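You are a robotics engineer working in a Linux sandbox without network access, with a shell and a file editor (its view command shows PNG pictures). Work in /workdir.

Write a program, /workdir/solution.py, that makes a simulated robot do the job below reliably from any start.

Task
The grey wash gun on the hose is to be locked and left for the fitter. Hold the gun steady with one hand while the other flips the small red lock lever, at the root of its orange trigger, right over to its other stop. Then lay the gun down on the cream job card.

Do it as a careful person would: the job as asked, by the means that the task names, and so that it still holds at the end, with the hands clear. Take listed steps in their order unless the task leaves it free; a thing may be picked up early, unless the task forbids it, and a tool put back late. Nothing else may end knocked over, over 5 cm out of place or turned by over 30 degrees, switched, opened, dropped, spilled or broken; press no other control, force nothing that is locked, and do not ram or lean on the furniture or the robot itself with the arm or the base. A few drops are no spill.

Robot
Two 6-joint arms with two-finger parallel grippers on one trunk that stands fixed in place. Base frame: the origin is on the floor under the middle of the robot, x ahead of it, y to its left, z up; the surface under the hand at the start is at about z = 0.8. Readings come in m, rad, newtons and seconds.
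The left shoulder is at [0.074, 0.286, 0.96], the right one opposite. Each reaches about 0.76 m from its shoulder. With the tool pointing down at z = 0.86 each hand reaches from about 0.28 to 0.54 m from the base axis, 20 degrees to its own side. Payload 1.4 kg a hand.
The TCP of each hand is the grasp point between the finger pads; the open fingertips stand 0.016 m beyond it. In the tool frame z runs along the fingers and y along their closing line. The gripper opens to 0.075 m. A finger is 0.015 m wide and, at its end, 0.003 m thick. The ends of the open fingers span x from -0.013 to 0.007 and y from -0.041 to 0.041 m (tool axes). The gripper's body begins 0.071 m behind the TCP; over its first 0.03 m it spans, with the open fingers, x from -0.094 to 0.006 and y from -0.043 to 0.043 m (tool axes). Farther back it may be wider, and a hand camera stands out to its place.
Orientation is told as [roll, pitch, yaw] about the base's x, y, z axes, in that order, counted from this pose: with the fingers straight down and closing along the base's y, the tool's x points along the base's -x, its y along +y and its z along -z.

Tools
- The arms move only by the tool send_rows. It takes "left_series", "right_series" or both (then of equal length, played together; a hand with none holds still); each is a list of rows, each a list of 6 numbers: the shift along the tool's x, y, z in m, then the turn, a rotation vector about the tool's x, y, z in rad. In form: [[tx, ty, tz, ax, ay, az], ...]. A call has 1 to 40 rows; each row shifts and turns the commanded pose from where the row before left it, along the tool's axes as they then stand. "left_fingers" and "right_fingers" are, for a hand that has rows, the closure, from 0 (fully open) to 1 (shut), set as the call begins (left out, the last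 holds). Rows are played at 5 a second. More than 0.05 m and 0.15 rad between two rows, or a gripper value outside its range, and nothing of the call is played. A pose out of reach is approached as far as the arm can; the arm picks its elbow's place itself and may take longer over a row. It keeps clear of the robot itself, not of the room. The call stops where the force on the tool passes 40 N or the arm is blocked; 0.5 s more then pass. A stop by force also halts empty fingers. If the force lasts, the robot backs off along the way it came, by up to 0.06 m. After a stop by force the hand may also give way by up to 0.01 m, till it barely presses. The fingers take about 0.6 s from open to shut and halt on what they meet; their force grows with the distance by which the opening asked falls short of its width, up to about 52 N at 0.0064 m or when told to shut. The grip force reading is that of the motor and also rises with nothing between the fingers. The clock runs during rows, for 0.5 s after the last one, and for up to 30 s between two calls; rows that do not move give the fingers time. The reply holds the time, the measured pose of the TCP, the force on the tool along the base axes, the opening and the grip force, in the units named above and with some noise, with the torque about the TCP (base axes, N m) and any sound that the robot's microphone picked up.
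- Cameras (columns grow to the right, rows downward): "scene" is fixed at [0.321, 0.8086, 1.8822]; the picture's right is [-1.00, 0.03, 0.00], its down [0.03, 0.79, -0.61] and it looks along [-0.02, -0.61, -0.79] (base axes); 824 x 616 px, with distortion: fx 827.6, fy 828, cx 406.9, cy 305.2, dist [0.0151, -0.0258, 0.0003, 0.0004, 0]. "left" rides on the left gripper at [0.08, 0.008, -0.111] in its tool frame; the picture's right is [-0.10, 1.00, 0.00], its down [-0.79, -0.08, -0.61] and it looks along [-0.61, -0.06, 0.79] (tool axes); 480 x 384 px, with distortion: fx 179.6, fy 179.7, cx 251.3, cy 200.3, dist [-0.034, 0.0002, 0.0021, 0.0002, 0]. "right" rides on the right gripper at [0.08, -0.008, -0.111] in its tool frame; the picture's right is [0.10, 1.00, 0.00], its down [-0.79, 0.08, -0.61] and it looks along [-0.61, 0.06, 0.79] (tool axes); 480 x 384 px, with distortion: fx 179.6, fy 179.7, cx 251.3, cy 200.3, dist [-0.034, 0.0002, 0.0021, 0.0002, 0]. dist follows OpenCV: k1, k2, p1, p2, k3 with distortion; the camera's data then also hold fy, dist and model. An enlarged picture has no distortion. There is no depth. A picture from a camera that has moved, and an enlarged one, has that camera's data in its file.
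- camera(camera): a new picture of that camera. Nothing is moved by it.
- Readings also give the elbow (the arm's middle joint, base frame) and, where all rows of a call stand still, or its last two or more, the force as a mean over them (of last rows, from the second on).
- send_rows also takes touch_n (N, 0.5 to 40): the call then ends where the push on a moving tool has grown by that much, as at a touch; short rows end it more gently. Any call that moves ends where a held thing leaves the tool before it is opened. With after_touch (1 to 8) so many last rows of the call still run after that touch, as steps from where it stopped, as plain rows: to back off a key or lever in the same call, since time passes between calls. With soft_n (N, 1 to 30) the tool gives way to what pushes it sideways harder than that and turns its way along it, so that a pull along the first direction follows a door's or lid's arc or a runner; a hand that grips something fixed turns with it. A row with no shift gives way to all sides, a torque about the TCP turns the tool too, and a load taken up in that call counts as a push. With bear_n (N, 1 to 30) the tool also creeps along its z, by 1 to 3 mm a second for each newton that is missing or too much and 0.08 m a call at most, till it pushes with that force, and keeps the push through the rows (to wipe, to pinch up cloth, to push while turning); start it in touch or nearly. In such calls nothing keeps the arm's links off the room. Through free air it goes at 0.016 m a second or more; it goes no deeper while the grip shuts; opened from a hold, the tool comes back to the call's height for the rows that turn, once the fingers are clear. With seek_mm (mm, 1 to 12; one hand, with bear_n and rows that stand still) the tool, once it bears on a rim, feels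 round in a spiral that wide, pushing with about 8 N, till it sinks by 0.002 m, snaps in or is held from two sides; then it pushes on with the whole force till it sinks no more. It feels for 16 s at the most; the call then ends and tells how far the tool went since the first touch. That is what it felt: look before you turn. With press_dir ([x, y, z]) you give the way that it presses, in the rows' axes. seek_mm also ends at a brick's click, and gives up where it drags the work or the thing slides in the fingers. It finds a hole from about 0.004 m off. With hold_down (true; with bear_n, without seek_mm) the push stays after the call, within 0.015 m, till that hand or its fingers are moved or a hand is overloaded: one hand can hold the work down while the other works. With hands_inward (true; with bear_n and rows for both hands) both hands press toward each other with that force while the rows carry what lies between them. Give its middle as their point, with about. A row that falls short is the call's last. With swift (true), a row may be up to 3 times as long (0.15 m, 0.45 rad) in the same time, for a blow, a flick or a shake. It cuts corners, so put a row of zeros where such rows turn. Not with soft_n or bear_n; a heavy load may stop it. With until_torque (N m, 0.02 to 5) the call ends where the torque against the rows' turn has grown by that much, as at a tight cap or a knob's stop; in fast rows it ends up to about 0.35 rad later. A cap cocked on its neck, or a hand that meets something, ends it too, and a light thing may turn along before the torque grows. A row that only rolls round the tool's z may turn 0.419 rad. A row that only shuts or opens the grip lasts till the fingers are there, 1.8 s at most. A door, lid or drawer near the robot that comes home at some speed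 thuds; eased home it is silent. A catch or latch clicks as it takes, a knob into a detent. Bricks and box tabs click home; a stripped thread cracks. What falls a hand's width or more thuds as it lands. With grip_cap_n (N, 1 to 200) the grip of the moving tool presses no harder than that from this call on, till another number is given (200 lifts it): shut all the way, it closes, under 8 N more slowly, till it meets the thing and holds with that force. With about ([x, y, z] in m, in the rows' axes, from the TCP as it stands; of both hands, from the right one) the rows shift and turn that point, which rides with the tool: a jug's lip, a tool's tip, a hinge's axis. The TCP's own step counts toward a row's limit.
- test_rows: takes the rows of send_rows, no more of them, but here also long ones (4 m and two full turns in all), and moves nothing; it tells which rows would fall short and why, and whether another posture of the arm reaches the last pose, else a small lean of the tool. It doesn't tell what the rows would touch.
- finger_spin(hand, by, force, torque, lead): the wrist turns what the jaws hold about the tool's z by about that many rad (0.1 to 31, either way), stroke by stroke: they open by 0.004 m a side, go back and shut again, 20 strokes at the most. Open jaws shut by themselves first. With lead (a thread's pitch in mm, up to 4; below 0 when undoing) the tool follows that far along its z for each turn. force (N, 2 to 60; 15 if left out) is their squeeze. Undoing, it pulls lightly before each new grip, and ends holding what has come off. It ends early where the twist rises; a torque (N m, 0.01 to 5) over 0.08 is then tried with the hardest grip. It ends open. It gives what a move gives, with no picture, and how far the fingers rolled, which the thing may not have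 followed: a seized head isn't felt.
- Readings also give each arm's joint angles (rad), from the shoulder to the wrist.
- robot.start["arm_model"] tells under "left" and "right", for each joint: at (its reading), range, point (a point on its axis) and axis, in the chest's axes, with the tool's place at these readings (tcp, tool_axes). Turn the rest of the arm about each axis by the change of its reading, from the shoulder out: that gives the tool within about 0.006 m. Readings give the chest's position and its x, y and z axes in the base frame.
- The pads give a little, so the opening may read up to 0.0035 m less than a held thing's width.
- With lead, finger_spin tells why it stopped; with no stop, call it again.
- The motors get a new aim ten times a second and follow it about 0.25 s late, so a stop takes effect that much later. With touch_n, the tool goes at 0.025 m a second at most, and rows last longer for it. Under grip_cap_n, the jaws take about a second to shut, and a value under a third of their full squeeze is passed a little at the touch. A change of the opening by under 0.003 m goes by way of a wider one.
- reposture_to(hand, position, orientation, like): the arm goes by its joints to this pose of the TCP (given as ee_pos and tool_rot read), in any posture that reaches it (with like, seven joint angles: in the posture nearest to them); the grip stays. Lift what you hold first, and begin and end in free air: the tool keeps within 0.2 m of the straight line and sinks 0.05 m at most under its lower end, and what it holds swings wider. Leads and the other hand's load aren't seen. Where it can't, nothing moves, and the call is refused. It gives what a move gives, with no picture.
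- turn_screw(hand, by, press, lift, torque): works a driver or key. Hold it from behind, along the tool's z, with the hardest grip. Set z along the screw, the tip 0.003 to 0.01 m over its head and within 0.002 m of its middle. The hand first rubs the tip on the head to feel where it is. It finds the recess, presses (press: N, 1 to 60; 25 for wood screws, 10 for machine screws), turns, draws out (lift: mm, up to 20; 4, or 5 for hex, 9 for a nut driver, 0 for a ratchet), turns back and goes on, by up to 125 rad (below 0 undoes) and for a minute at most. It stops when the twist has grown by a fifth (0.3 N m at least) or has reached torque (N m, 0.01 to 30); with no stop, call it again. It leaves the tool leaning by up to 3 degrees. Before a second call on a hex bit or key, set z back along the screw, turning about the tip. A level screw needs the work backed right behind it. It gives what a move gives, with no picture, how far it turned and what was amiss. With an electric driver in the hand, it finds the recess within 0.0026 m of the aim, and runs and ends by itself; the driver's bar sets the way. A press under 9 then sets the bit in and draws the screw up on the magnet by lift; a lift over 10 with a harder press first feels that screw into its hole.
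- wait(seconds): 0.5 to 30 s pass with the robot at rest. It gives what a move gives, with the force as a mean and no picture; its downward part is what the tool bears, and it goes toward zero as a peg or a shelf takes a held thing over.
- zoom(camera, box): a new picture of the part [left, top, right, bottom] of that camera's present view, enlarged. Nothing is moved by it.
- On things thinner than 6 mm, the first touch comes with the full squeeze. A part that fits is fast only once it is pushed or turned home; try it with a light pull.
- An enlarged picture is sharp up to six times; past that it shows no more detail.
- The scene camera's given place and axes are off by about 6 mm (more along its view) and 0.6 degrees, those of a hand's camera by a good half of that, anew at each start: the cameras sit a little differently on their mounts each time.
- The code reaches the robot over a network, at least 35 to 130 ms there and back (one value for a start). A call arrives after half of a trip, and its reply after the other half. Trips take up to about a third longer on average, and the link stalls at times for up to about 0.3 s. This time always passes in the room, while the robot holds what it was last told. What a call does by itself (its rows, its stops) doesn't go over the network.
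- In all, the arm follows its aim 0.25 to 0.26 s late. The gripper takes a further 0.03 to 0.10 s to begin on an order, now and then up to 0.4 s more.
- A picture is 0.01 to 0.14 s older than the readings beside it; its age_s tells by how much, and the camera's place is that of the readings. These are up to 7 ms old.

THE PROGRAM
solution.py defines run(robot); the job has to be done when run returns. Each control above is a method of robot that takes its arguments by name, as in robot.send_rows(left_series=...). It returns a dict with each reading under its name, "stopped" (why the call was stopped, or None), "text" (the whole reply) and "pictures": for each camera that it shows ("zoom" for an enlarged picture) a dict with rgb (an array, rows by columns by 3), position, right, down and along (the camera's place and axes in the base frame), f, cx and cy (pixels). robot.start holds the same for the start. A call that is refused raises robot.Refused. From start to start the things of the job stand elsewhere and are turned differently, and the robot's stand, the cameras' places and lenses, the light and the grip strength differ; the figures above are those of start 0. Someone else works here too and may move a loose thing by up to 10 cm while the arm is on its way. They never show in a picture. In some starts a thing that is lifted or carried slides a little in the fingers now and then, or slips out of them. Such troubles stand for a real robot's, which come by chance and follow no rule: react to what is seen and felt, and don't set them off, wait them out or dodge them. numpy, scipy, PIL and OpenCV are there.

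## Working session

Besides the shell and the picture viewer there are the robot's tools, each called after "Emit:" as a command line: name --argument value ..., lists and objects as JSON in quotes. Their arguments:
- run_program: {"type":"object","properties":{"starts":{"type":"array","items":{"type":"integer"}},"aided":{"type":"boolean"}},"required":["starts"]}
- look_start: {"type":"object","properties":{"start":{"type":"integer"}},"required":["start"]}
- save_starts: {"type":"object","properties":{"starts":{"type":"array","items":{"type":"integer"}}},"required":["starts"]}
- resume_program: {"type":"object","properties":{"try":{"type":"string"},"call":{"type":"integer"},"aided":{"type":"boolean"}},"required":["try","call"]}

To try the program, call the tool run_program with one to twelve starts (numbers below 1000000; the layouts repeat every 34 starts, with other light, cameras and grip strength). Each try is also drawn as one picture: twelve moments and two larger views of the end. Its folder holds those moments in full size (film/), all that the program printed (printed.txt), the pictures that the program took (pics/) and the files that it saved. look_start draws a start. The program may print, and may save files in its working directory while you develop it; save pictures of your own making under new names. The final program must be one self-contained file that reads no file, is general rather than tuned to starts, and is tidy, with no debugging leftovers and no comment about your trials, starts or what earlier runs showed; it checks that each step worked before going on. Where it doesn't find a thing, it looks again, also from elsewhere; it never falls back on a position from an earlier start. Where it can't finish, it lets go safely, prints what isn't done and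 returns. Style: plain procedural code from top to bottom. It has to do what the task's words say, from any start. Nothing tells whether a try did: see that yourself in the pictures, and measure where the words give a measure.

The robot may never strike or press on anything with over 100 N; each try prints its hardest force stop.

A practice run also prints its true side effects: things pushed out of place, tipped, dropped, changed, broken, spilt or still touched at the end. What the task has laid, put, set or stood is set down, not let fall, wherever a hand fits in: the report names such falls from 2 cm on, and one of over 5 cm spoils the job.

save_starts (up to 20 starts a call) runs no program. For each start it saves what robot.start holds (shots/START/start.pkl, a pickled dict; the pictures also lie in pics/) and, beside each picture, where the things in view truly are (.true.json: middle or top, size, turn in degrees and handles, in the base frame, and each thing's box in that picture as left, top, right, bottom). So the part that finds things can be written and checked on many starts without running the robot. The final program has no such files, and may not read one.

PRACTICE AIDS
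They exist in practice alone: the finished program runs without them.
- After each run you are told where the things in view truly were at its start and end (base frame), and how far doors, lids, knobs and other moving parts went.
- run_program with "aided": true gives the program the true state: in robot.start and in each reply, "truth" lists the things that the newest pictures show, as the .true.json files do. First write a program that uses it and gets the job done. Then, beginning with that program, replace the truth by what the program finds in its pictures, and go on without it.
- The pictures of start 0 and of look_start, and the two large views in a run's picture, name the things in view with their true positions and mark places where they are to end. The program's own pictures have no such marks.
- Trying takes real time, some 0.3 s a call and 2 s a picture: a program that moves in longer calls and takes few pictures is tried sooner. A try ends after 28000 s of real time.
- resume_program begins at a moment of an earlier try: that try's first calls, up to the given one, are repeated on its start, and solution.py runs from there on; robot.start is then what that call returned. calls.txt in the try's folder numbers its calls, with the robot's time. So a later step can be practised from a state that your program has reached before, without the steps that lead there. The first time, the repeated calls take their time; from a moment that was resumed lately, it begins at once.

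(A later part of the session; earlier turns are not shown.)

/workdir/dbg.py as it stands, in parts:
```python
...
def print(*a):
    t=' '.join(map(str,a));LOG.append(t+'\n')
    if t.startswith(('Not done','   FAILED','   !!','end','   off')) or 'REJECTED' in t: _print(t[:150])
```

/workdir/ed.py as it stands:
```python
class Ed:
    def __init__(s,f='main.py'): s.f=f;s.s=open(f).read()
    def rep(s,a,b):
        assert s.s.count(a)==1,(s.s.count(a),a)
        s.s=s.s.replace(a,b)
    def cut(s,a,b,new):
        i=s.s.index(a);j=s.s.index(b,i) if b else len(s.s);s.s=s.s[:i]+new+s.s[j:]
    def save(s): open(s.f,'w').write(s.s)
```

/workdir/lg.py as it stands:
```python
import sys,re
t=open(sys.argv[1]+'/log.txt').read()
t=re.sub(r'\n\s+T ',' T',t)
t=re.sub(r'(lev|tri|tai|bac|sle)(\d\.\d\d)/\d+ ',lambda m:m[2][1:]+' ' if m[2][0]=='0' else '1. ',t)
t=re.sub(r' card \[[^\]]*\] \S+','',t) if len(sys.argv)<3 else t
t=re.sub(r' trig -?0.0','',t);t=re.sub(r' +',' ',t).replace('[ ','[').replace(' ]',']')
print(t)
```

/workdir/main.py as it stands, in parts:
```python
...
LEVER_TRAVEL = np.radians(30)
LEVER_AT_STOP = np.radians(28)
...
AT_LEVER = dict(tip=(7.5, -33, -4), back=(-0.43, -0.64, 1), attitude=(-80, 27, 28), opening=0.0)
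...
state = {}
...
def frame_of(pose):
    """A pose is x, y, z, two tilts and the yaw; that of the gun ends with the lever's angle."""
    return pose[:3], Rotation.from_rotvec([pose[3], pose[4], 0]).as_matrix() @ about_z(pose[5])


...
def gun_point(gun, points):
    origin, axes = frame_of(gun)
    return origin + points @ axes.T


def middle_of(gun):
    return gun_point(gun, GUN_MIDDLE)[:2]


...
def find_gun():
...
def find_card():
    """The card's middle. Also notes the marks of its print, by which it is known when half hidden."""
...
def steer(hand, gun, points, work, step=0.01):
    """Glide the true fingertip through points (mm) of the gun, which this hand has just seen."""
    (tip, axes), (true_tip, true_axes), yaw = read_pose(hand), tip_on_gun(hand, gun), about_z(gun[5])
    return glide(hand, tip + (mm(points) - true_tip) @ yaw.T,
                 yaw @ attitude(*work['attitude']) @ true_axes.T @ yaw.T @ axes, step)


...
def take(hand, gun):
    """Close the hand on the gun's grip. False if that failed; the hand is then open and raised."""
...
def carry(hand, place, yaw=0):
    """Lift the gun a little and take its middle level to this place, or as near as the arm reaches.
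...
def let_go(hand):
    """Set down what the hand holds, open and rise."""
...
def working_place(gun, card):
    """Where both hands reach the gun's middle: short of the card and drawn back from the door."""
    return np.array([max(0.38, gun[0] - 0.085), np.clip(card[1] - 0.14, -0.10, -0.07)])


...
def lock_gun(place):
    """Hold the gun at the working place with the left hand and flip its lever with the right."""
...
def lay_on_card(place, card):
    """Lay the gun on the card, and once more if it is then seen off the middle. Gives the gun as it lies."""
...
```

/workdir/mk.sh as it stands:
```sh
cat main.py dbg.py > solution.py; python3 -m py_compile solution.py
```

```bash
cd /workdir && python3 - <<'E'
from ed import Ed
e=Ed()
e.cut("    try:\n        gun = find_gun()",None,'''    locked = False
    try:
        gun = find_gun()
        card = find_card()
        state['home'], place = middle_of(gun), working_place(gun, card)
        for _ in range(3):
            lock_gun(place)
            locked = True
            gun = lay_on_card(place, card)
            locked = gun[6] > 0.8 * LEVER_TRAVEL
            if locked:
                return
            state['lever'], card = max(gun[6], 0), middle_of(gun)
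        raise RuntimeError('the lock lever does not stay at its stop')
    except (RuntimeError, robot.Refused) as trouble:
        print('Not done:', 'laying the gun on the card' if locked else 'locking the gun and laying it on the card',
              f'({trouble})')
        let_go('right')
        let_go('left')
''')
e.rep("state = {}\n","# What is known during a run: the newest reading, the cameras, the joints' slack and what is held.\nstate = {}\n")
e.save()
E
sed -n '/^def lookouts/,$p' main.py; awk 'length>120' main.py
```

```text
def lookouts():
    """Names one camera after another, moving the free hands to other places in between."""
    yield from ('scene', 'left', 'right')
    for hand, tip in (('left', (0.30, 0.30, 0.97)), ('right', (0.27, -0.30, 0.97)), ('left', (0.36, 0.12, 0.95)),
                      ('left', (0.40, 0.36, 0.95)), ('right', (0.33, -0.16, 0.95))):
        go_to_rest(hand, attitude(0, -10, 0))
        send(hand, [(np.array(tip), attitude(0, -10, 0))])
        yield from ('scene', hand)
        go_to_rest(hand)


def find_gun():
    for name in lookouts():
        gun = see_gun(name)
        if gun is not None:
            camera = camera_of(name)
            return lying_flat(np.r_[on_level(camera, project(camera, gun[:3]), GUN_LEVEL), gun[3:]])
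    raise RuntimeError('the wash gun was not found')


def marks_around(name, pose, half):
    origin, axes = frame_of(pose)
    return bench_marks(seen_from(close_view(name, origin[None], 1.1 * half), origin, axes), half)


def find_card():
    """The card's middle. Also notes the marks of its print, by which it is known when half hidden."""
    for name in lookouts():
        score, card = match_card(whole_view(name), finger_screens(name))
        if score > 0.66:
            places, looks = marks_around(name, card, 0.085)
            inside = (np.abs(places) < CARD_HALF).all(1)
            state['print'] = places[inside], looks[inside]
            return card[:2]
    raise RuntimeError('the job card was not found')


def follow_card(name, pose):
    """The card's middle as this camera sees it near a pose that lies on the bench, or None."""
    (print_places, print_looks), (places, looks) = state['print'], marks_around(name, pose, 0.19)
    if min(len(print_looks), len(looks)) < 7:
        return None
    pairs = np.array([(best.queryIdx, best.trainIdx) for best, second in cv2.BFMatcher().knnMatch(print_looks, looks, 2)
                      if best.distance < 0.8 * second.distance])
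    if len(pairs) < 7:
        return None
    move, agreeing = cv2.estimateAffinePartial2D(1000 * print_places[pairs[:, 0]], 1000 * places[pairs[:, 1]],
                                                 ransacReprojThreshold=2)
    if move is None or agreeing.sum() < 7 or abs(np.hypot(*move[0, :2]) - 1) > 0.15:
        return None
    return gun_point(pose, mm([*move[:, 2], 0]))[:2]


# ---------------------------------------------------------------- handling the gun

def on_the_way(work, height):
    """The point (mm) of the way to this work that lies so high over the gun's middle plane."""
    return np.add(work['tip'], np.multiply(work['back'], height - work['tip'][2]))


def pose_at(gun, work, height):
    return gun_point(lying_flat(gun), mm(on_the_way(work, height))), about_z(gun[5]) @ attitude(*work['attitude'])


def can_take(hand, gun):
    """Whether the hand reaches the gun's grip with something to spare."""
    tip, axes = pose_at(gun, ON_GRIP, 60)
    outward = (tip - REST[hand]) * [1, 1, 0]
    tip = tip + 0.02 * outward / np.linalg.norm(outward)
    return reachable(hand, [(REST[hand], axes), (tip, axes), (tip - [0, 0, 0.06], axes)])


def steer(hand, gun, points, work, step=0.01):
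    """Glide the true fingertip through points (mm) of the gun, which this hand has just seen."""
    (tip, axes), (true_tip, true_axes), yaw = read_pose(hand), tip_on_gun(hand, gun), about_z(gun[5])
    return glide(hand, tip + (mm(points) - true_tip) @ yaw.T,
                 yaw @ attitude(*work['attitude']) @ true_axes.T @ yaw.T @ axes, step)


def hover(hand, gun, work):
    """Bring the hand over its work, following a gun that was moved. Gives the gun as seen, or None."""
    for _ in range(3):
        target = pose_at(gun, work, 60)
        if not reachable(hand, [target]):
            go_to_rest(hand, target[1])
        if not reachable(hand, [target]) or not send(hand, [target], width=work['opening']):
            return None
        seen = see_gun(hand, gun)
        if seen is None or (np.linalg.norm(seen[:2] - gun[:2]) < 0.04 and abs(seen[5] - gun[5]) < 0.25):
            return seen
        gun = seen
    return None


def close_in(hand, gun, work):
    """Lower the fingertips into the narrow place at this work, by stages that are each checked."""
    for height, tolerance in ((26, (3, 2, 8)), (9, (3, 2.3, 5)), (work['tip'][2], (3.5, 3, 1.8))):
        point, miss = on_the_way(work, height), np.full(3, np.inf)
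        for _ in range(6):
            if gun is None or not steer(hand, gun, point, work, 0.007):
                return None
            gun = fit_gun(hand, gun)
            if gun is None:
                return None
            before, miss = miss, 1000 * tip_on_gun(hand, gun)[0] - point
            landed = miss[2] > tolerance[2] and abs(before[2] - miss[2]) < 0.7
            if landed and miss[2] > 4:
                return None
            if (np.abs(miss) < tolerance)[:2 if landed else 3].all():
                break
        else:
            return None
    return gun


def still_holds(hand):
    return hand in state['held'] and GRIP_WIDTH[0] < opening(hand) < GRIP_WIDTH[1]


def held_gun(hand):
    """The pose of the gun in this hand, from where the hand's camera last saw it."""
    gun, (tip, axes) = state['held'][hand]
    new_tip, new_axes = read_pose(hand)
    turn = turn_between(axes, new_axes)[2]
    return np.r_[new_tip + about_z(turn) @ (gun[:3] - tip), gun[3:5], gun[5] + turn, state['lever']]


def height_held(hand):
    return held_gun(hand)[2] - state['lying'][hand][2]


def check_hold(hand):
    """Whether the gun is still in the fingers. Notes how it now sits there."""
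    gun = fit_gun(hand, held_gun(hand), 0.02) if still_holds(hand) else None
    if gun is not None:
        state['held'][hand] = gun, read_pose(hand)
    return still_holds(hand)


def take(hand, gun):
    """Close the hand on the gun's grip. False if that failed; the hand is then open and raised."""
    gun = close_in(hand, hover(hand, gun, ON_GRIP), ON_GRIP)
    if gun is not None:
        state['held'][hand] = gun, read_pose(hand)
        set_fingers(hand, 0)
        if check_hold(hand):
            state['lying'][hand] = held_gun(hand)
            return True
    let_go(hand)
    return False


def carry(hand, place, yaw=0):
    """Lift the gun a little and take its middle level to this place, or as near as the arm reaches.

    False if the gun was lost or the arm was stopped.
    """
    for _ in range(2):
        short = LIFT - height_held(hand)
        if short > 0.005 and not (glide(hand, read_pose(hand)[0] + [0, 0, short], step=0.006) and check_hold(hand)):
            return False
    gun, (tip, axes) = held_gun(hand), read_pose(hand)
    inward = (REST[hand][:2] - place) / np.linalg.norm(REST[hand][:2] - place)
    for back, swing in product((0, 0.015, 0.04), (0, -0.3, 0.3)):
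        turn = about_z(yaw + swing - gun[5])
        goal = np.r_[place + back * inward + turn[:2, :2] @ (tip[:2] - middle_of(gun)),
                     tip[2] + LIFT - height_held(hand)]
        if reachable(hand, [(goal, turn @ axes)]):
            return glide(hand, goal, turn @ axes, 0.012) and check_hold(hand)
    return False


def set_down(hand):
    """Lower the held gun straight down till the bench takes it."""
    spot, axes = read_pose(hand)
    for _ in range(4):
        height = height_held(hand)
        if not still_holds(hand) or height < -0.001:
            return
        glide(hand, np.r_[spot[:2], read_pose(hand)[0][2] - height - 0.003], axes, 0.005)
        if height_held(hand) > height - 0.0015:
            return


def let_go(hand):
    """Set down what the hand holds, open and rise."""
    if still_holds(hand) and hand in state['lying']:
        set_down(hand)
    if state['held'].pop(hand, None) is not None and opening(hand) > 0.02:
        set_fingers(hand, opening(hand) + 0.010)
    rise(hand)


def push_lever(gun):
    """Push the lever over with the shut right fingers. True if it is then seen at its stop."""
    gun = close_in('right', hover('right', gun, AT_LEVER), AT_LEVER)
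    if gun is None or not still_holds('left'):
        return False
    tip = AT_LEVER['tip']
    for point in LEVER_PATH:
        before = gun[6]
        seen = fit_gun('right', gun, levers=(before,)) if steer('right', gun, point, AT_LEVER, 0.003) else None
        if seen is None:
            break
        gun, tip = seen, 1000 * tip_on_gun('right', seen)[0]
        state['lever'] = np.clip(gun[6], 0, LEVER_TRAVEL)
        off_track = abs(tip[0] - point[0]) > 6
        if off_track or (gun[6] > LEVER_AT_STOP and gun[6] - before < np.radians(1)):
            break
    steer('right', gun, [(tip[0], *AT_LEVER['tip'][1:]), on_the_way(AT_LEVER, 27)], AT_LEVER, 0.006)
    gun = fit_gun('right', gun, levers=ANY_LEVER)
    if gun is None:
        return False
    state['lever'] = np.clip(gun[6], 0, LEVER_TRAVEL)
    return gun[6] > LEVER_AT_STOP


def card_from_hand(hand, aim):
    """The card's middle as the carrying hand's camera sees it near this aim, or None."""
    gun = held_gun(hand)
    bench = np.r_[gun[:2], state['lying'][hand][2:5], 0]
    between = (middle_of(gun) + 2 * aim) / 3
    return follow_card(hand, np.r_[gun_point(bench, np.r_[between - gun[:2], 0]), bench[3:]])


def card_from_gun(gun):
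    """The way from the lying gun's middle to that of the card, or None if too little of the card shows."""
    for name in ('scene', 'left', 'right'):
        seen = see_gun(name, gun)
        card = None if seen is None else follow_card(name, seen)
        if card is not None:
            return card - middle_of(seen)
    return None


# ---------------------------------------------------------------- the job

def working_place(gun, card):
    """Where both hands reach the gun's middle: short of the card and drawn back from the door."""
    return np.array([max(0.38, gun[0] - 0.085), np.clip(card[1] - 0.14, -0.10, -0.07)])


def hold_gun(hand, place):
    """Get the gun into this hand. Where that cannot reach it, the other hand brings it to the place."""
    for _ in range(10):
        if still_holds(hand):
            return
        let_go(hand)
        let_go(OTHER[hand])
        clear_view()
        gun = state['found'] = find_gun()
        clear_view()
        if can_take(hand, gun) or not can_take(OTHER[hand], gun):
            take(hand, gun)
        elif take(OTHER[hand], gun):
            carry(OTHER[hand], place)
    if not still_holds(hand):
        raise RuntimeError('the wash gun could not be gripped')


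def lock_gun(place):
    """Hold the gun at the working place with the left hand and flip its lever with the right."""
    for _ in range(8):
        hold_gun('left', place)
        gun = held_gun('left')
        if np.linalg.norm(middle_of(gun) - place) > 0.03 or abs(gun[5]) > 0.15:
            if not carry('left', place):
                let_go('left')
                continue
            set_down('left')
        go_to_rest('right', attitude(*AT_LEVER['attitude']))
        if check_hold('left'):
            locked = push_lever(held_gun('left'))
            rise('right', read_pose('right')[1][:, 2])
            go_to_rest('right')
            if locked:
                state['lever'] = LEVER_TRAVEL
                return
    raise RuntimeError('the lock lever was not brought to its stop')


def hose_swing(place):
    """Roughly how far the stiff hose turns the free gun at this place, from how it lay at first."""
    ahead, aside = place - state['home']
    return -2.6 * ahead - 0.3 * np.tanh(aside / 0.15)


def bring_over_card(hand, card):
    """Carry the gun over the card, looking for that anew at each stage. False if the gun was lost."""
    found = state['found']
    skew = state['lying'][hand][:2] - found[:2]
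    skew *= np.linalg.norm(skew) < 0.03
    aim = card + skew
    for stage in range(6):
        middle = middle_of(held_gun(hand))
        seen = card_from_hand(hand, aim) if np.linalg.norm(aim - middle) < 0.17 else None
        if seen is None:
            seen = follow_card('scene', np.r_[aim, GUN_LEVEL, 0, 0, 0])
            seen = None if seen is None else seen + skew
        aim = aim if seen is None else seen
        distance = np.linalg.norm(aim - middle)
        if stage > 0 and distance < 0.006:
            break
        yaw = np.clip(found[5] + hose_swing(aim) - hose_swing(middle_of(found)), -0.45, 0.45)
        if not carry(hand, aim + (middle - aim) * (0.12 / distance if distance > 0.17 else 0), yaw):
            return False
    return True


def lay_on_card(place, card):
    """Lay the gun on the card, and once more if it is then seen off the middle. Gives the gun as it lies."""
    for attempt in range(8):
        laid = np.r_[card - GUN_MIDDLE[:2], GUN_LEVEL, 0, 0, 0, LEVER_TRAVEL]
        hand = 'right' if not can_take('left', laid) and can_take('right', laid) else 'left'
        hold_gun(hand, place)
        arrived = bring_over_card(hand, card)
        let_go(hand)
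        if not arrived:
            continue
        clear_view()
        gun = find_gun()
        off = card_from_gun(gun)
        card = card if off is None else middle_of(gun) + off
        if np.linalg.norm(card - middle_of(gun)) < (0.025 if off is None else min(0.012 + 0.003 * attempt, 0.025)):
            return gun
    raise RuntimeError('the gun does not lie on the job card')


def run(robot):
    state.clear()
    state.update({'robot': robot, 'reading': robot.start, 'lever': 0.0, 'held': {}, 'lying': {},
                  'slack': {}, 'mount': {}, 'lens': {'scene': robot.start['pictures']['scene']}})
    for hand in ('left', 'right'):
        state['slack'][hand] = np.zeros(6)
        state['lens'][hand] = seen_from(robot.start['pictures'][hand], *tool_frame(hand))
        state['mount'][hand] = find_mount(hand)
    locked = False
    try:
        gun = find_gun()
        card = find_card()
        state['home'], place = middle_of(gun), working_place(gun, card)
        for _ in range(3):
            lock_gun(place)
            locked = True
            gun = lay_on_card(place, card)
            locked = gun[6] > 0.8 * LEVER_TRAVEL
            if locked:
                return
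            state['lever'], card = max(gun[6], 0), middle_of(gun)
        raise RuntimeError('the lock lever does not stay at its stop')
    except (RuntimeError, robot.Refused) as trouble:
        print('Not done:', 'laying the gun on the card' if locked else 'locking the gun and laying it on the card',
              f'({trouble})')
        let_go('right')
        let_go('left')
```

```bash
cd /workdir && cat > solution.py <<'E'
def run(robot):
    r=robot.zoom(camera='left',box=[100,100,300,260]); print(sorted(r)); print(r['text'])
    r=robot.camera(camera='scene'); print(sorted(r)); print(r['text'])
    r=robot.test_rows(left_series=[[0,0,0.01,0,0,0]]); print(sorted(r)); print(r['text'])
E
```

```text
(no output)
```

Emit:
run_program --starts '[0]' --aided true

```text
start 0: the program ran to its end; ended at 0 s after 3 calls; force stops 0; side effects: none; picture: runs/016_start0/film.png
truly, at the start (base frame, m): wash gun middle [0.459, -0.178, 0.811], turned -120.0 degrees; trigger lock middle [0.405, -0.178, 0.812], turned to 0.0 degrees (shut 0.0, open 30.0); job card middle [0.381, 0.298, 0.8], turned -29.0 degrees; wash gun trigger middle [0.436, -0.186, 0.812], turned to -0.0 degrees (shut 0.0, open 14.0); sponge middle [0.32, -0.54, 0.816]
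truly, at the end (base frame, m): wash gun middle [0.459, -0.178, 0.811], turned -120.0 degrees; trigger lock middle [0.405, -0.178, 0.812], turned to 0.0 degrees (shut 0.0, open 30.0); job card middle [0.381, 0.298, 0.8], turned -29.0 degrees; wash gun trigger middle [0.436, -0.186, 0.812], turned to -0.0 degrees (shut 0.0, open 14.0); sponge middle [0.32, -0.54, 0.816]
truly, parts that move: trigger lock turns from 0 (shut) to 30 (open) degrees: 0 at the start, 0 to 0 on the way, 0 at the end; wash gun trigger turns from 0 (shut) to 14 (open) degrees: -0 at the start, -0 to -0 on the way, -0 at the end
['2.31 times; it has an f, cx and cy of its own', 'pictures', 'stopped', 'text', 'truth']
2.31 times; it has an f, cx and cy of its own
['pictures', 'stopped', 'taken', 'text', 'truth']
taken
['every row is in reach', 'pictures', 'stopped', 'text', 'truth']
every row is in reach
```

```bash
cd /workdir && python3 - <<'E'
from ed import Ed
e=Ed()
e.rep("    tip = AT_LEVER['tip']\n    for point","    tip, enough = AT_LEVER['tip'], LEVER_AT_STOP\n    for point")
e.rep('''            break
    steer('right', gun, [(tip[0]''','''            break
    else:
        # The finger went the whole way, which leaves the lever no room short of its stop.
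        enough -= np.radians(3)
    steer('right', gun, [(tip[0]''')
e.rep("    return gun[6] > LEVER_AT_STOP\n","    return gun[6] > enough\n")
e.rep('''    found = state['found']
    skew = state['lying'][hand][:2] - found[:2]
    skew *= np.linalg.norm(skew) < 0.03
    aim = card + skew
''','''    # The hand and the camera that found the gun disagree a little on places; the gun tells by how much.
    found = state['found']
    skew = state['lying'][hand][:2] - found[:2]
    if np.linalg.norm(skew) > 0.03:
        skew = np.zeros(2)
    aim = card + skew
''')
e.rep('''        if not carry(hand, aim + (middle - aim) * (0.12 / distance if distance > 0.17 else 0), yaw):
''','''        goal = aim + 0.12 * (middle - aim) / distance if distance > 0.17 else aim
        if not carry(hand, goal, yaw):
''')
e.rep('''        if np.linalg.norm(card - middle_of(gun)) < (0.025 if off is None else min(0.012 + 0.003 * attempt, 0.025)):
''','''        allowed = 0.025 if off is None else min(0.012 + 0.003 * attempt, 0.025)
        if np.linalg.norm(card - middle_of(gun)) < allowed:
''')
e.rep('''def find_gun():
''','''def find_gun():
    """The pose of the gun on the bench, by the first camera that shows it."""
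''')
e.rep('''def take(hand, gun):
    """Close the hand on the gun's grip. False if that failed; the hand is then open and raised."""''','''def take(hand, gun):
    """Close the hand on the gun's grip. False if that failed; the hand is then empty and raised."""''')
e.s=e.s.replace('gun_point(','point_of(')
e.rep('''def point_of(gun, points):
    origin, axes = frame_of(gun)''','''def point_of(pose, points):
    origin, axes = frame_of(pose)''')
e.save()
E
grep -c gun_point dbg.py; sh mk.sh
```

```text
0
```

Emit:
run_program --starts '[100,103,106,109,112,115,118,121,124,127,130,133]' --aided true

```text
start 100: the program ran to its end; ended at 117 s after 114 calls; force stops 0; side effects: none; picture: runs/017_start100/film.png
truly, at the start (base frame, m): wash gun middle [0.509, -0.128, 0.811], turned -120.0 degrees; trigger lock middle [0.455, -0.129, 0.812], turned to 0.0 degrees (shut 0.0, open 30.0); job card middle [0.384, 0.081, 0.8], turned 146.0 degrees; wash gun trigger middle [0.486, -0.136, 0.812], turned to -0.0 degrees (shut 0.0, open 14.0); sponge middle [0.37, -0.49, 0.816]; spray bottle middle [0.4, -0.63, 0.935], turned -70.0 degrees
truly, at the end (base frame, m): wash gun middle [0.405, 0.069, 0.812], turned -142.0 degrees; trigger lock middle [0.354, 0.069, 0.812], turned to 30.0 degrees (shut 0.0, open 30.0); job card middle [0.384, 0.081, 0.8], turned 147.0 degrees; wash gun trigger middle [0.383, 0.059, 0.812], turned to -0.0 degrees (shut 0.0, open 14.0); sponge middle [0.37, -0.49, 0.816]; spray bottle trigger middle [0.387, -0.596, 1.025], turned to -0.0 degrees (shut 0.0, open 20.0); spray bottle middle [0.4, -0.63, 0.935], turned -70.0 degrees
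truly, parts that move: trigger lock turns from 0 (shut) to 30 (open) degrees: 0 at the start, 0 to 30 on the way, 30 at the end; wash gun trigger turns from 0 (shut) to 14 (open) degrees: -0 at the start, -0 to -0 on the way, -0 at the end; spray bottle trigger turns from 0 (shut) to 20 (open) degrees: -0 at the start, -0 to -0 on the way, -0 at the end
   off [-4.2  0.7]
end 114.6

start 103: the program ran to its end; ended at 111 s after 109 calls; force stops 0; side effects: none; picture: runs/017_start103/film.png
truly, at the start (base frame, m): wash gun middle [0.559, -0.128, 0.811], turned -120.0 degrees; trigger lock middle [0.505, -0.129, 0.812], turned to 0.0 degrees (shut 0.0, open 30.0); job card middle [0.483, 0.361, 0.8], turned 100.0 degrees; wash gun trigger middle [0.536, -0.136, 0.812], turned to -0.0 degrees (shut 0.0, open 14.0); sponge middle [0.42, -0.49, 0.816]
truly, at the end (base frame, m): wash gun middle [0.501, 0.352, 0.812], turned 152.0 degrees; trigger lock middle [0.455, 0.373, 0.812], turned to 30.0 degrees (shut 0.0, open 30.0); job card middle [0.483, 0.36, 0.8], turned 100.0 degrees; wash gun trigger middle [0.477, 0.352, 0.812], turned to -0.0 degrees (shut 0.0, open 14.0); sponge middle [0.42, -0.49, 0.816]
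truly, parts that move: trigger lock turns from 0 (shut) to 30 (open) degrees: 0 at the start, 0 to 30 on the way, 30 at the end; wash gun trigger turns from 0 (shut) to 14 (open) degrees: -0 at the start, -0 to -0 on the way, -0 at the end; spray bottle trigger turns from 0 (shut) to 20 (open) degrees: -0 at the start, -0 to -0 on the way, -0 at the end
   off [-9.9 -5.1]
end 109.0

start 106: the program ran to its end; ended at 111 s after 120 calls; force stops 0; side effects: none; picture: runs/017_start106/film.png
truly, at the start (base frame, m): wash gun middle [0.509, -0.128, 0.811], turned -120.0 degrees; trigger lock middle [0.455, -0.129, 0.812], turned to 0.0 degrees (shut 0.0, open 30.0); job card middle [0.414, 0.137, 0.8], turned -141.0 degrees; wash gun trigger middle [0.486, -0.136, 0.812], turned to -0.0 degrees (shut 0.0, open 14.0); sponge middle [0.37, -0.49, 0.816]
truly, at the end (base frame, m): wash gun middle [0.43, 0.122, 0.812], turned -148.0 degrees; trigger lock middle [0.381, 0.132, 0.812], turned to 30.0 degrees (shut 0.0, open 30.0); job card middle [0.414, 0.135, 0.8], turned -140.0 degrees; wash gun trigger middle [0.407, 0.117, 0.812], turned to -0.0 degrees (shut 0.0, open 14.0); sponge middle [0.37, -0.49, 0.816]
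truly, parts that move: trigger lock turns from 0 (shut) to 30 (open) degrees: 0 at the start, 0 to 30 on the way, 30 at the end; wash gun trigger turns from 0 (shut) to 14 (open) degrees: -0 at the start, -0 to -0 on the way, -0 at the end
   !! ['stopped in row 11 (right hand): the held thing left the tool; the commanded pose is now the measured one']
   FAILED carry
   off [-1.6  1.7]
end 109.5

start 109: the program ran to its end; ended at 122 s after 111 calls; force stops 0; side effects: none; picture: runs/017_start109/film.png
truly, at the start (base frame, m): wash gun middle [0.509, -0.178, 0.811], turned -120.0 degrees; trigger lock middle [0.455, -0.179, 0.812], turned to 0.0 degrees (shut 0.0, open 30.0); job card middle [0.481, 0.179, 0.8], turned -73.0 degrees; wash gun trigger middle [0.486, -0.186, 0.812], turned to -0.0 degrees (shut 0.0, open 14.0); sponge middle [0.37, -0.54, 0.816]
truly, at the end (base frame, m): wash gun middle [0.493, 0.157, 0.812], turned -140.0 degrees; trigger lock middle [0.447, 0.176, 0.812], turned to 30.0 degrees (shut 0.0, open 30.0); job card middle [0.482, 0.178, 0.8], turned -74.0 degrees; wash gun trigger middle [0.469, 0.156, 0.812], turned to -0.0 degrees (shut 0.0, open 14.0); sponge middle [0.37, -0.54, 0.816]
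truly, parts that move: trigger lock turns from 0 (shut) to 30 (open) degrees: 0 at the start, 0 to 30 on the way, 30 at the end; wash gun trigger turns from 0 (shut) to 14 (open) degrees: -0 at the start, -0 to -0 on the way, -0 at the end
   off [-1.4  7.3]
end 119.5

start 112: the program ran to its end; ended at 111 s after 112 calls; force stops 0; side effects: none; picture: runs/017_start112/film.png
truly, at the start (base frame, m): wash gun middle [0.509, -0.178, 0.811], turned -120.0 degrees; trigger lock middle [0.455, -0.179, 0.812], turned to 0.0 degrees (shut 0.0, open 30.0); job card middle [0.482, 0.222, 0.8], turned 73.0 degrees; wash gun trigger middle [0.486, -0.186, 0.812], turned to -0.0 degrees (shut 0.0, open 14.0); sponge middle [0.37, -0.54, 0.816]
truly, at the end (base frame, m): wash gun middle [0.497, 0.21, 0.812], turned -137.0 degrees; trigger lock middle [0.45, 0.227, 0.812], turned to 30.0 degrees (shut 0.0, open 30.0); job card middle [0.482, 0.222, 0.8], turned 73.0 degrees; wash gun trigger middle [0.473, 0.208, 0.812], turned to -0.0 degrees (shut 0.0, open 14.0); sponge middle [0.37, -0.54, 0.816]; spray bottle middle [0.4, -0.68, 0.935], turned -70.0 degrees
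truly, parts that move: trigger lock turns from 0 (shut) to 30 (open) degrees: 0 at the start, 0 to 30 on the way, 30 at the end; wash gun trigger turns from 0 (shut) to 14 (open) degrees: -0 at the start, -0 to -0 on the way, -0 at the end
   off [-3.8 -2. ]
end 109.0

start 115: the program ran to its end; ended at 145 s after 157 calls; force stops 0; side effects: none; picture: runs/017_start115/film.png
truly, at the start (base frame, m): wash gun middle [0.459, -0.128, 0.811], turned -120.0 degrees; trigger lock middle [0.405, -0.128, 0.812], turned to 0.0 degrees (shut 0.0, open 30.0); job card middle [0.393, 0.121, 0.8], turned 77.0 degrees; wash gun trigger middle [0.436, -0.136, 0.812], turned to -0.0 degrees (shut 0.0, open 14.0); sponge middle [0.32, -0.49, 0.816]; spray bottle trigger middle [0.337, -0.596, 1.025], turned to -0.0 degrees (shut 0.0, open 20.0); spray bottle middle [0.35, -0.63, 0.935], turned -70.0 degrees
truly, at the end (base frame, m): wash gun middle [0.408, 0.104, 0.812], turned -138.0 degrees; trigger lock middle [0.359, 0.116, 0.812], turned to 30.0 degrees (shut 0.0, open 30.0); job card middle [0.393, 0.119, 0.8], turned 77.0 degrees; wash gun trigger middle [0.385, 0.1, 0.812], turned to -0.0 degrees (shut 0.0, open 14.0); sponge middle [0.32, -0.49, 0.816]; spray bottle trigger middle [0.337, -0.596, 1.025], turned to -0.0 degrees (shut 0.0, open 20.0); spray bottle middle [0.35, -0.63, 0.935], turned -70.0 degrees; pin rack middle [0.665, 0.37, 0.812], turned -90.0 degrees
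truly, parts that move: trigger lock turns from 0 (shut) to 30 (open) degrees: 0 at the start, 0 to 30 on the way, 30 at the end; wash gun trigger turns from 0 (shut) to 14 (open) degrees: -0 at the start, -0 to -0 on the way, -0 at the end; spray bottle trigger turns from 0 (shut) to 20 (open) degrees: -0 at the start, -0 to -0 on the way, -0 at the end
   off [25.9 -0.9]
   off [-2.4  3.9]
end 143.1

start 118: the program ran to its end; ended at 151 s after 153 calls; force stops 0; side effects: none; picture: runs/017_start118/film.png
truly, at the start (base frame, m): wash gun middle [0.509, -0.128, 0.811], turned -120.0 degrees; trigger lock middle [0.455, -0.129, 0.812], turned to 0.0 degrees (shut 0.0, open 30.0); job card middle [0.416, 0.19, 0.8], turned -10.0 degrees; spray bottle trigger middle [0.387, -0.596, 1.025], turned to -0.0 degrees (shut 0.0, open 20.0); sponge middle [0.37, -0.49, 0.816]; spray bottle middle [0.4, -0.63, 0.935], turned -70.0 degrees; wash gun trigger middle [0.486, -0.136, 0.812], turned to -0.0 degrees (shut 0.0, open 14.0); rag middle [0.39, -0.842, 0.803]
truly, at the end (base frame, m): wash gun middle [0.432, 0.183, 0.812], turned -144.0 degrees; trigger lock middle [0.383, 0.191, 0.812], turned to 30.0 degrees (shut 0.0, open 30.0); job card middle [0.416, 0.189, 0.8], turned -10.0 degrees; wash gun trigger middle [0.409, 0.177, 0.812], turned to -0.0 degrees (shut 0.0, open 14.0); sponge middle [0.37, -0.49, 0.816]; spray bottle middle [0.4, -0.63, 0.935], turned -70.0 degrees
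truly, parts that move: trigger lock turns from 0 (shut) to 30 (open) degrees: 0 at the start, 0 to 30 on the way, 30 at the end; spray bottle trigger turns from 0 (shut) to 20 (open) degrees: -0 at the start, -0 to -0 on the way, -0 at the end; wash gun trigger turns from 0 (shut) to 14 (open) degrees: -0 at the start, -0 to -0 on the way, -0 at the end
   !! ['stopped in row 13 (left hand): the held thing left the tool; the commanded pose is now the measured one']
   FAILED carry
   FAILED bring_over_card
   off [-1.6 -4.9]
end 148.4

start 121: the program ran to its end; ended at 119 s after 115 calls; force stops 0; side effects: none; picture: runs/017_start121/film.png
truly, at the start (base frame, m): wash gun middle [0.459, -0.128, 0.811], turned -120.0 degrees; trigger lock middle [0.405, -0.128, 0.812], turned to 0.0 degrees (shut 0.0, open 30.0); job card middle [0.359, 0.196, 0.8], turned 161.0 degrees; wash gun trigger middle [0.436, -0.136, 0.812], turned to -0.0 degrees (shut 0.0, open 14.0); sponge middle [0.32, -0.49, 0.816]; spray bottle middle [0.35, -0.63, 0.935], turned -70.0 degrees
truly, at the end (base frame, m): wash gun middle [0.379, 0.191, 0.812], turned -156.0 degrees; trigger lock middle [0.329, 0.196, 0.812], turned to 30.0 degrees (shut 0.0, open 30.0); job card middle [0.36, 0.195, 0.8], turned 163.0 degrees; wash gun trigger middle [0.356, 0.184, 0.812], turned to -0.0 degrees (shut 0.0, open 14.0); sponge middle [0.32, -0.49, 0.816]; spray bottle middle [0.35, -0.63, 0.935], turned -70.0 degrees
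truly, parts that move: trigger lock turns from 0 (shut) to 30 (open) degrees: 0 at the start, 0 to 30 on the way, 30 at the end; wash gun trigger turns from 0 (shut) to 14 (open) degrees: -0 at the start, -0 to -0 on the way, -0 at the end
   off [-4.4 -6.7]
end 116.2

start 124: the program ran to its end; ended at 122 s after 118 calls; force stops 0; side effects: none; picture: runs/017_start124/film.png
truly, at the start (base frame, m): wash gun middle [0.559, -0.128, 0.811], turned -120.0 degrees; trigger lock middle [0.505, -0.129, 0.812], turned to 0.0 degrees (shut 0.0, open 30.0); job card middle [0.547, 0.149, 0.8], turned -84.0 degrees; wash gun trigger middle [0.536, -0.136, 0.812], turned to -0.0 degrees (shut 0.0, open 14.0); sponge middle [0.42, -0.49, 0.816]
truly, at the end (base frame, m): wash gun middle [0.554, 0.12, 0.812], turned -149.0 degrees; trigger lock middle [0.512, 0.147, 0.812], turned to 30.0 degrees (shut 0.0, open 30.0); job card middle [0.546, 0.142, 0.8], turned -85.0 degrees; wash gun trigger middle [0.531, 0.124, 0.812], turned to -0.0 degrees (shut 0.0, open 14.0); sponge middle [0.42, -0.49, 0.816]; spray bottle middle [0.45, -0.63, 0.935], turned -70.0 degrees
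truly, parts that move: trigger lock turns from 0 (shut) to 30 (open) degrees: 0 at the start, 0 to 30 on the way, 30 at the end; wash gun trigger turns from 0 (shut) to 14 (open) degrees: -0 at the start, -0 to -0 on the way, -0 at the end
   off [0.4 4.5]
end 119.5

start 127: the program ran to its end; ended at 113 s after 108 calls; force stops 0; side effects: none; picture: runs/017_start127/film.png
truly, at the start (base frame, m): wash gun middle [0.509, -0.178, 0.811], turned -120.0 degrees; trigger lock middle [0.455, -0.179, 0.812], turned to 0.0 degrees (shut 0.0, open 30.0); job card middle [0.46, 0.202, 0.8], turned -124.0 degrees; wash gun trigger middle [0.486, -0.186, 0.812], turned to -0.0 degrees (shut 0.0, open 14.0); sponge middle [0.37, -0.54, 0.816]; spray bottle trigger middle [0.387, -0.646, 1.025], turned to -0.0 degrees (shut 0.0, open 20.0)
truly, at the end (base frame, m): wash gun middle [0.478, 0.196, 0.812], turned -130.0 degrees; trigger lock middle [0.43, 0.208, 0.812], turned to 30.0 degrees (shut 0.0, open 30.0); job card middle [0.46, 0.201, 0.8], turned -125.0 degrees; wash gun trigger middle [0.455, 0.192, 0.812], turned to -0.0 degrees (shut 0.0, open 14.0); sponge middle [0.37, -0.54, 0.816]; spray bottle trigger middle [0.387, -0.646, 1.025], turned to -0.0 degrees (shut 0.0, open 20.0); spray bottle middle [0.4, -0.68, 0.935], turned -70.0 degrees
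truly, parts that move: trigger lock turns from 0 (shut) to 30 (open) degrees: 0 at the start, 0 to 30 on the way, 30 at the end; wash gun trigger turns from 0 (shut) to 14 (open) degrees: -0 at the start, -0 to -0 on the way, -0 at the end; spray bottle trigger turns from 0 (shut) to 20 (open) degrees: -0 at the start, -0 to -0 on the way, -0 at the end
   off [-3.9 -6.1]
end 109.9

start 130: the program ran to its end; ended at 87 s after 86 calls; force stops 0; side effects: none; picture: runs/017_start130/film.png
truly, at the start (base frame, m): wash gun middle [0.459, -0.078, 0.811], turned -120.0 degrees; trigger lock middle [0.405, -0.078, 0.812], turned to 0.0 degrees (shut 0.0, open 30.0); job card middle [0.459, 0.203, 0.8], turned -142.0 degrees; wash gun trigger middle [0.436, -0.086, 0.812], turned to -0.0 degrees (shut 0.0, open 14.0); sponge middle [0.32, -0.44, 0.816]; spray bottle middle [0.35, -0.58, 0.935], turned -70.0 degrees
truly, at the end (base frame, m): wash gun middle [0.474, 0.194, 0.812], turned -140.0 degrees; trigger lock middle [0.429, 0.216, 0.812], turned to 30.0 degrees (shut 0.0, open 30.0); job card middle [0.459, 0.203, 0.8], turned -142.0 degrees; sponge middle [0.32, -0.44, 0.816]; wash gun trigger middle [0.45, 0.195, 0.812], turned to -0.0 degrees (shut 0.0, open 14.0); spray bottle middle [0.35, -0.58, 0.935], turned -70.0 degrees
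truly, parts that move: trigger lock turns from 0 (shut) to 30 (open) degrees: 0 at the start, 0 to 30 on the way, 30 at the end; wash gun trigger turns from 0 (shut) to 14 (open) degrees: -0 at the start, -0 to -0 on the way, -0 at the end
   off [-4.4 -4.8]
end 84.3

start 133: the program ran to its end; ended at 177 s after 178 calls; force stops 0; side effects: none; picture: runs/017_start133/film.png
truly, at the start (base frame, m): wash gun middle [0.509, -0.178, 0.811], turned -120.0 degrees; trigger lock middle [0.455, -0.179, 0.812], turned to 0.0 degrees (shut 0.0, open 30.0); job card middle [0.395, 0.025, 0.8], turned 89.0 degrees; wash gun trigger middle [0.486, -0.186, 0.812], turned to -0.0 degrees (shut 0.0, open 14.0); sponge middle [0.37, -0.54, 0.816]; spray bottle middle [0.4, -0.68, 0.935], turned -70.0 degrees
truly, at the end (base frame, m): wash gun middle [0.415, 0.018, 0.812], turned -117.0 degrees; trigger lock middle [0.365, 0.019, 0.812], turned to 30.0 degrees (shut 0.0, open 30.0); job card middle [0.398, 0.025, 0.8], turned 88.0 degrees; wash gun trigger middle [0.393, 0.009, 0.812], turned to -0.0 degrees (shut 0.0, open 14.0); sponge middle [0.37, -0.54, 0.816]; spray bottle middle [0.4, -0.68, 0.935], turned -70.0 degrees
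truly, parts that move: trigger lock turns from 0 (shut) to 30 (open) degrees: 0 at the start, 0 to 30 on the way, 30 at the end; wash gun trigger turns from 0 (shut) to 14 (open) degrees: -0 at the start, -0 to -0 on the way, -0 at the end
   !! ['stopped in row 12 (right hand): the held thing left the tool; the commanded pose is now the measured one']
   FAILED carry
   !! ['stopped in row 1 (left hand): the held thing left the tool; the commanded pose is now the measured one']
   FAILED carry
   off [-4.4 -0.4]
end 173.7
```

```bash
cd /workdir && python3 - <<'E'
import re,glob,numpy as np
for d in sorted(glob.glob('runs/01[3-7]_*')):
    try: L=open(d+'/log.txt').read()
    except: continue
    o=d[5:]+' '
    for seg in L.split('> carry ')[1:]:
        hand=seg[0]
        if hand!='r': continue
        seg=re.split(r'\n\S+ > ',seg)[0]
        tips=[[float(x) for x in m] for m in re.findall(r'tip \[\s*(\S+)\s+(\S+)\s+(\S+?)\s*\]',seg)]
        w=re.findall(r'F \[([^]]*)\] w (\S+)',seg)
        T=re.findall(r'T \[\s*(\S+)\s+(\S+)',seg)
        o+=f"{hand} z {[t[2] for t in tips]} x {[t[0] for t in tips]} w {[x[1] for x in w]} F {w[-1][0]} {T[-1] if T else ''} {re.findall('stopped in row [0-9]+',seg)}"
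    if len(o)>18: print(o.replace("'",""))
E
```

```text
013_start15 r z [-6.8, -7.3, -5.5] x [51.0, 50.9, 53.2] w [0.047, 0.047, 0.0461] F 8.3, 4.5, -2.6 (354., -90.) []
013_start2 r z [-7.0, -7.0, -6.6] x [49.3, 49.4, 49.5] w [0.048, 0.048, 0.048] F 6.2, 4.2, -3.1 (345., -63.) []
013_start27 r z [-6.2, -5.9] x [48.6, 48.9] w [0.0484, 0.0484, 0.0] F -0.5, 0.9, -0.7 (392., -120.) [stopped in row 8]
013_start3 r z [-5.3, -5.4, -5.1] x [49.7, 49.8, 50.3] w [0.0473, 0.0473, 0.0473] F 8.2, 5.5, -5.7 (346., -71.) []
013_start4 r z [-7.1, -6.7, -6.7] x [51.1, 51.3, 51.2] w [0.047, 0.047, 0.047] F 6.2, 4.0, -3.3 (349., -62.) []
013_start6 r z [-6.7, -6.6, -6.4] x [48.4, 48.3, 48.3] w [0.0482, 0.0482, 0.0482] F 5.0, 2.3, -3.0 (348., -81.) []
013_start8 r z [-6.6, -6.2, -6.0] x [47.9, 47.5, 47.8] w [0.0486, 0.0486, 0.0486] F 5.6, 3.7, -3.9 (341., -70.) []
014_start10 r z [-7.1, -6.5, -6.6] x [47.7, 47.5, 47.9] w [0.0483, 0.0483, 0.0483] F 5.0, 2.3, -3.6 (341., -61.) []
014_start11 r z [-5.8, -6.1, -5.7] x [49.4, 49.5, 49.6] w [0.0473, 0.0473, 0.0473] F 8.4, 3.9, -3.5 (344., -92.) []
014_start13 r z [-6.5, -6.6, -6.6] x [48.1, 48.2, 48.3] w [0.048, 0.048, 0.048] F 5.3, 4.2, -3.7 (335., -69.) []
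014_start16 r z [-6.5, -6.5, -6.1] x [48.9, 48.5, 48.9] w [0.0477, 0.0477, 0.0477] F 5.9, 5.0, -3.3 (338., -53.) []
014_start17 r z [-7.1, -6.7, -6.8] x [50.2, 50.5, 50.5] w [0.0473, 0.0473, 0.0473] F 7.8, 4.2, -3.5 (349., -62.) []
014_start20 r z [-6.7, -6.7, -6.7] x [47.0, 47.5, 47.4] w [0.0489, 0.0489, 0.0489] F 0.9, -1.0, -4.6 (331., -80.) []
014_start21 r z [-5.8, -5.6, -5.8] x [49.7, 49.6, 49.6] w [0.0472, 0.0472, 0.0474] F 7.0, 4.2, -2.6 (346., -60.) []
014_start23 r z [-7.1, -6.5, -6.4] x [50.1, 50.3, 50.3] w [0.0474, 0.0474, 0.0474] F 6.5, 3.9, -3.1 (344., -63.) []
014_start25 r z [-6.3, -6.2, -6.1] x [48.4, 48.8, 48.8] w [0.0477, 0.0477, 0.0476] F 5.8, 2.7, -4.3 (340., -68.) []
014_start26 r z [-6.5, -6.5, -6.5] x [48.4, 48.0, 48.5] w [0.0483, 0.0483, 0.048] F 5.6, 3.3, -3.1 (349., -63.) []
014_start9 r z [-6.9, -6.4, -4.8] x [47.9, 48.7, 50.1] w [0.0476, 0.0476, 0.0465] F 7.0, 5.0, -2.8 (327., -70.) []
015_start24 r z [-7.2, -5.9] x [49.8, 50.1] w [0.0467, 0.0467, 0.0] F -6.1, -5.4, -0.8 (489., -117.) [stopped in row 13]r z [-6.7, -6.2, -6.4] x [49.8, 49.9, 50.2] w [0.047, 0.047, 0.047] F 8.4, 3.9, -3.1 (363., -58.) []
015_start29 r z [-6.2, -6.3, -6.0] x [50.6, 50.8, 50.7] w [0.0472, 0.0472, 0.0472] F 3.9, 1.6, -4.5 (344., -104.) []
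015_start30 r z [-5.8, -5.5, -5.8] x [50.4, 50.3, 49.8] w [0.047, 0.047, 0.047] F 6.1, 4.4, -3.0 (339., -89.) []
015_start32 r z [-6.9, -6.7, -6.7] x [49.5, 49.5, 49.5] w [0.0475, 0.0475, 0.0475] F 7.4, 6.3, -4.0 (347., -65.) []
015_start7 r z [-6.8, -6.8, -6.5] x [48.6, 48.5, 48.8] w [0.0479, 0.0479, 0.0478] F 3.7, 2.0, -3.9 (345., -67.) []
017_start100 r z [-6.8, -6.6, -6.6] x [47.9, 47.9, 48.2] w [0.0487, 0.0487, 0.0481] F 7.4, 6.0, -3.6 (345., -65.) []
017_start103 r z [-6.9, -6.6, -5.1] x [49.5, 49.7, 52.2] w [0.0475, 0.0475, 0.0472] F 7.7, 5.6, -2.3 (370., -56.) []
017_start106 r z [-6.5, -6.2] x [49.8, 49.8] w [0.0477, 0.0477, 0.0] F -2.2, -2.7, -0.2 (442., -117.) [stopped in row 11]
017_start109 r z [-6.7, -6.4, -6.3] x [49.4, 49.3, 49.5] w [0.0473, 0.0473, 0.0473] F 4.7, 1.3, -4.1 (344., -65.) []
017_start112 r z [-7.2, -6.7, -6.7] x [47.9, 48.3, 48.3] w [0.0487, 0.0487, 0.0483] F 3.0, 1.2, -2.7 (352., -63.) []
017_start115 r z [-6.8, -6.4, -6.6] x [47.7, 48.0, 47.9] w [0.0487, 0.0487, 0.0487] F 5.8, 5.2, -3.7 (340., -78.) []
017_start118 r z [-7.6, -7.5, -5.8] x [48.3, 48.3, 50.4] w [0.0488, 0.0488, 0.0471] F 5.8, 3.6, -3.5 (343., -67.) []
017_start121 r z [-7.3, -7.4, -7.4] x [50.4, 50.3, 50.5] w [0.0469, 0.0469, 0.0469] F 6.4, 4.0, -3.4 (336., -71.) []
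017_start124 r z [-7.5, -7.4, -7.5] x [48.6, 48.7, 48.2] w [0.0482, 0.0482, 0.0481] F 9.4, 4.9, -4.8 (388., -61.) []
017_start127 r z [-7.6, -7.3, -6.9] x [49.0, 49.2, 49.3] w [0.0477, 0.0477, 0.0477] F 8.7, 5.7, -4.6 (351., -73.) []
017_start133 r z [-8.2, -8.0] x [52.3, 52.5] w [0.0464, 0.0464, 0.0] F -2.6, -1.2, -0.3 (439., -166.) [stopped in row 12]r z [-7.8, -7.7, -7.5] x [48.9, 49.2, 49.2] w [0.0476, 0.0476, 0.0475] F 5.1, 2.2, -2.3 (337., -89.) []
```

```bash
cd /workdir && python3 lg.py runs/017_start115 x | sed -n '/bring_over_card/,/ off /p' | sed -E 's/ (\.[0-9]{2}|1\.)( (\.[0-9]{2}|1\.)){4}//; s/ att \[[^]]*\]//; s/ lock 30.0//' | cut -c1-220 | head -48
```

```text
86.0 > bring_over_card left
 follow scene [381.6 121.] marks 309 T [341. -81. 812.] ax [0.01, 0.01] yaw 6 foot 0.798 card [393. 121.] 77.0
86.0 > carry left
90.4 glide left [383.7 -64. 832.9] err [-4.4 6.6 -17.3] F [0.3, 0.1, -4.8] w 0.0478 
 look34 left [334.9 -80.9 823.7] [-2.2 -0.7 7.4 30.] tip [48.5 20.5 -8.2] T[336. -75. 816.] ax [0.02, -0.02] yaw 6 foot 0.799 card [393. 121.] 77.0
92.1 glide left [379.3 -57.4 832.7] err [-0.8 2.2 0.1] F [3.0, -4.3, -4.7] w 0.0478 
 look35 left [333.9 -78.8 841.1] [-1.7 -0.4 7.4 30.] tip [48.7 20.5 -8.3] T[335. -73. 833.] ax [0.03, -0.02] yaw 6 foot 0.814 card [393. 121.] 77.0
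94.6 glide left [376.6 19.8 832.6] err [0. -2. 2.8] F [3.3, -3.5, -3.5] w 0.0478 
 look36 left [329.9 -1.7 843.2] [-1.9 -0.4 2.2 30.] tip [48.8 20.5 -8.] T[330. 3. 837.] ax [0.03, -0.01] yaw 0 foot 0.819 card [393. 121.] 77.0
 follow left [393.2 117.7] marks 309 T [330. 4. 836.] ax [0.03, -0.01] yaw 0 foot 0.819 card [393. 121.] 77.0
94.6 > carry left
98.1 glide left [395.5 136.3 833.] err [0.5 -2.5 -3.] F [3.7, -3.3, -3.6] w 0.0478 
 look37 left [348.2 118.7 838.4] [-2.3 0.3 -2.8 30.] tip [48.5 20.3 -7.9] T[347. 121. 834.] ax [0.05, 0.01] yaw -6 foot 0.814 card [393. 121.] 77.0
 follow left None marks 309 T [347. 121. 834.] ax [0.05, 0.01] yaw -6 foot 0.814 card [393. 121.] 77.0
 follow scene [381.6 121.1] marks 309 T [347. 121. 834.] ax [0.05, 0.01] yaw -6 foot 0.814 card [393. 121.] 77.0
98.1 > carry left
100.5 glide left [364. 139. 832.5] err [1.2 0.8 -0.] F [7.3, -2.7, -4.3] w 0.0478 
 look38 left [318.6 120.8 840.6] [-2.3 -0.2 1.6 30.] tip [48.6 20.5 -7.9] T[318. 124. 836.] ax [0.03, 0.01] yaw 0 foot 0.818 card [393. 121.] 77.0
 follow left None marks 309 T [318. 124. 836.] ax [0.03, 0.01] yaw 0 foot 0.818 card [393. 121.] 77.0
 follow scene [381.6 121.] marks 309 T [318. 124. 836.] ax [0.03, 0.01] yaw 0 foot 0.818 card [393. 121.] 77.0
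100.5 > let_go left
100.5 > set_down left
105.2 glide left [365.2 139.7 807.7] err [2.2 -1.7 3.] F [-1.4, 1.3, 0.2] w 0.0478 
106.2 glide left [365.2 139.7 807.7] err [2.3 -1.2 1.7] F [2.6, -1.7, 0.8] w 0.0479 
106.2 > set_fingers left
 width 0.058
110.0 glide left [369.4 137.5 870.] err [1.7 -0.4 1.6] F [0.3, -0.3, -1.5] w 0.058 
110.0 > go_to_rest left
111.8 > go_to_rest right
111.8 > find_gun
 look39 scene [309.6 124.6 816.2] [-0. -0.5 -0.4 29.9] T[321. 120. 812.] ax [0.0, 0.0] yaw -0 foot 0.799 card [393. 119.] 77.0
 look40 scene [309.6 124.7 816.2] [-0. -0.5 -0.4 29.9] T[321. 120. 812.] ax [0.0, 0.0] yaw -0 foot 0.799 card [393. 119.] 77.0
 follow scene [381.5 122.5] marks 309 T [321. 120. 812.] ax [0.0, 0.0] yaw -0 foot 0.799 card [393. 119.] 77.0
 off [25.9 -0.9]
126.8 > bring_over_card left
 follow left None marks 309 T [321. 122. 812.] ax [0.0, 0.01] yaw -1 foot 0.799 card [393. 119.] 77.0
 follow scene [382. 119.8] marks 309 T [321. 122. 812.] ax [0.0, 0.01] yaw -1 foot 0.799 card [393. 119.] 77.0
126.8 > carry left
129.7 glide left [369.8 136.8 832.5] err [-3.9 2.5 -8.1] F [0.1, 0.8, -5.8] w 0.0469 
 look48 left [316.3 121.3 830.6] [-1.3 -0.8 0.6 30.] tip [51.1 20.2 -6.9] T[316. 125. 826.] ax [0.03, -0.01] yaw -2 foot 0.809 card [393. 119.] 77.0
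131.2 glide left [365.9 139.3 832.] err [-0.5 1. 0.3] F [1.4, 0.4, -4.8] w 0.0469 
 look49 left [315.8 122.1 838.6] [-1.4 -0.9 0.7 30.] tip [51.1 20.3 -7.1] T[315. 125. 834.] ax [0.02, -0.01] yaw -1 foot 0.818 card [393. 119.] 77.0
133.0 glide left [398.5 135.2 831.9] err [-0.6 -1.3 0.9] F [-6.3, 2.5, -2.5] w 0.0469 
 look50 left [346.6 121.5 839.2] [-1.9 -0.5 -5.7 30.] tip [51.1 20.2 -6.8] T[345. 124. 835.] ax [0.03, 0.0] yaw -8 foot 0.818 card [393. 119.] 77.0
 follow left None marks 309 T [345. 124. 835.] ax [0.03, 0.0] yaw -8 foot 0.818 card [393. 119.] 77.0
 follow scene [381.7 119.7] marks 309 T [346. 124. 835.] ax [0.03, 0.0] yaw -9 foot 0.818 card [393. 119.] 77.0
133.0 > let_go left
133.0 > set_down left
```

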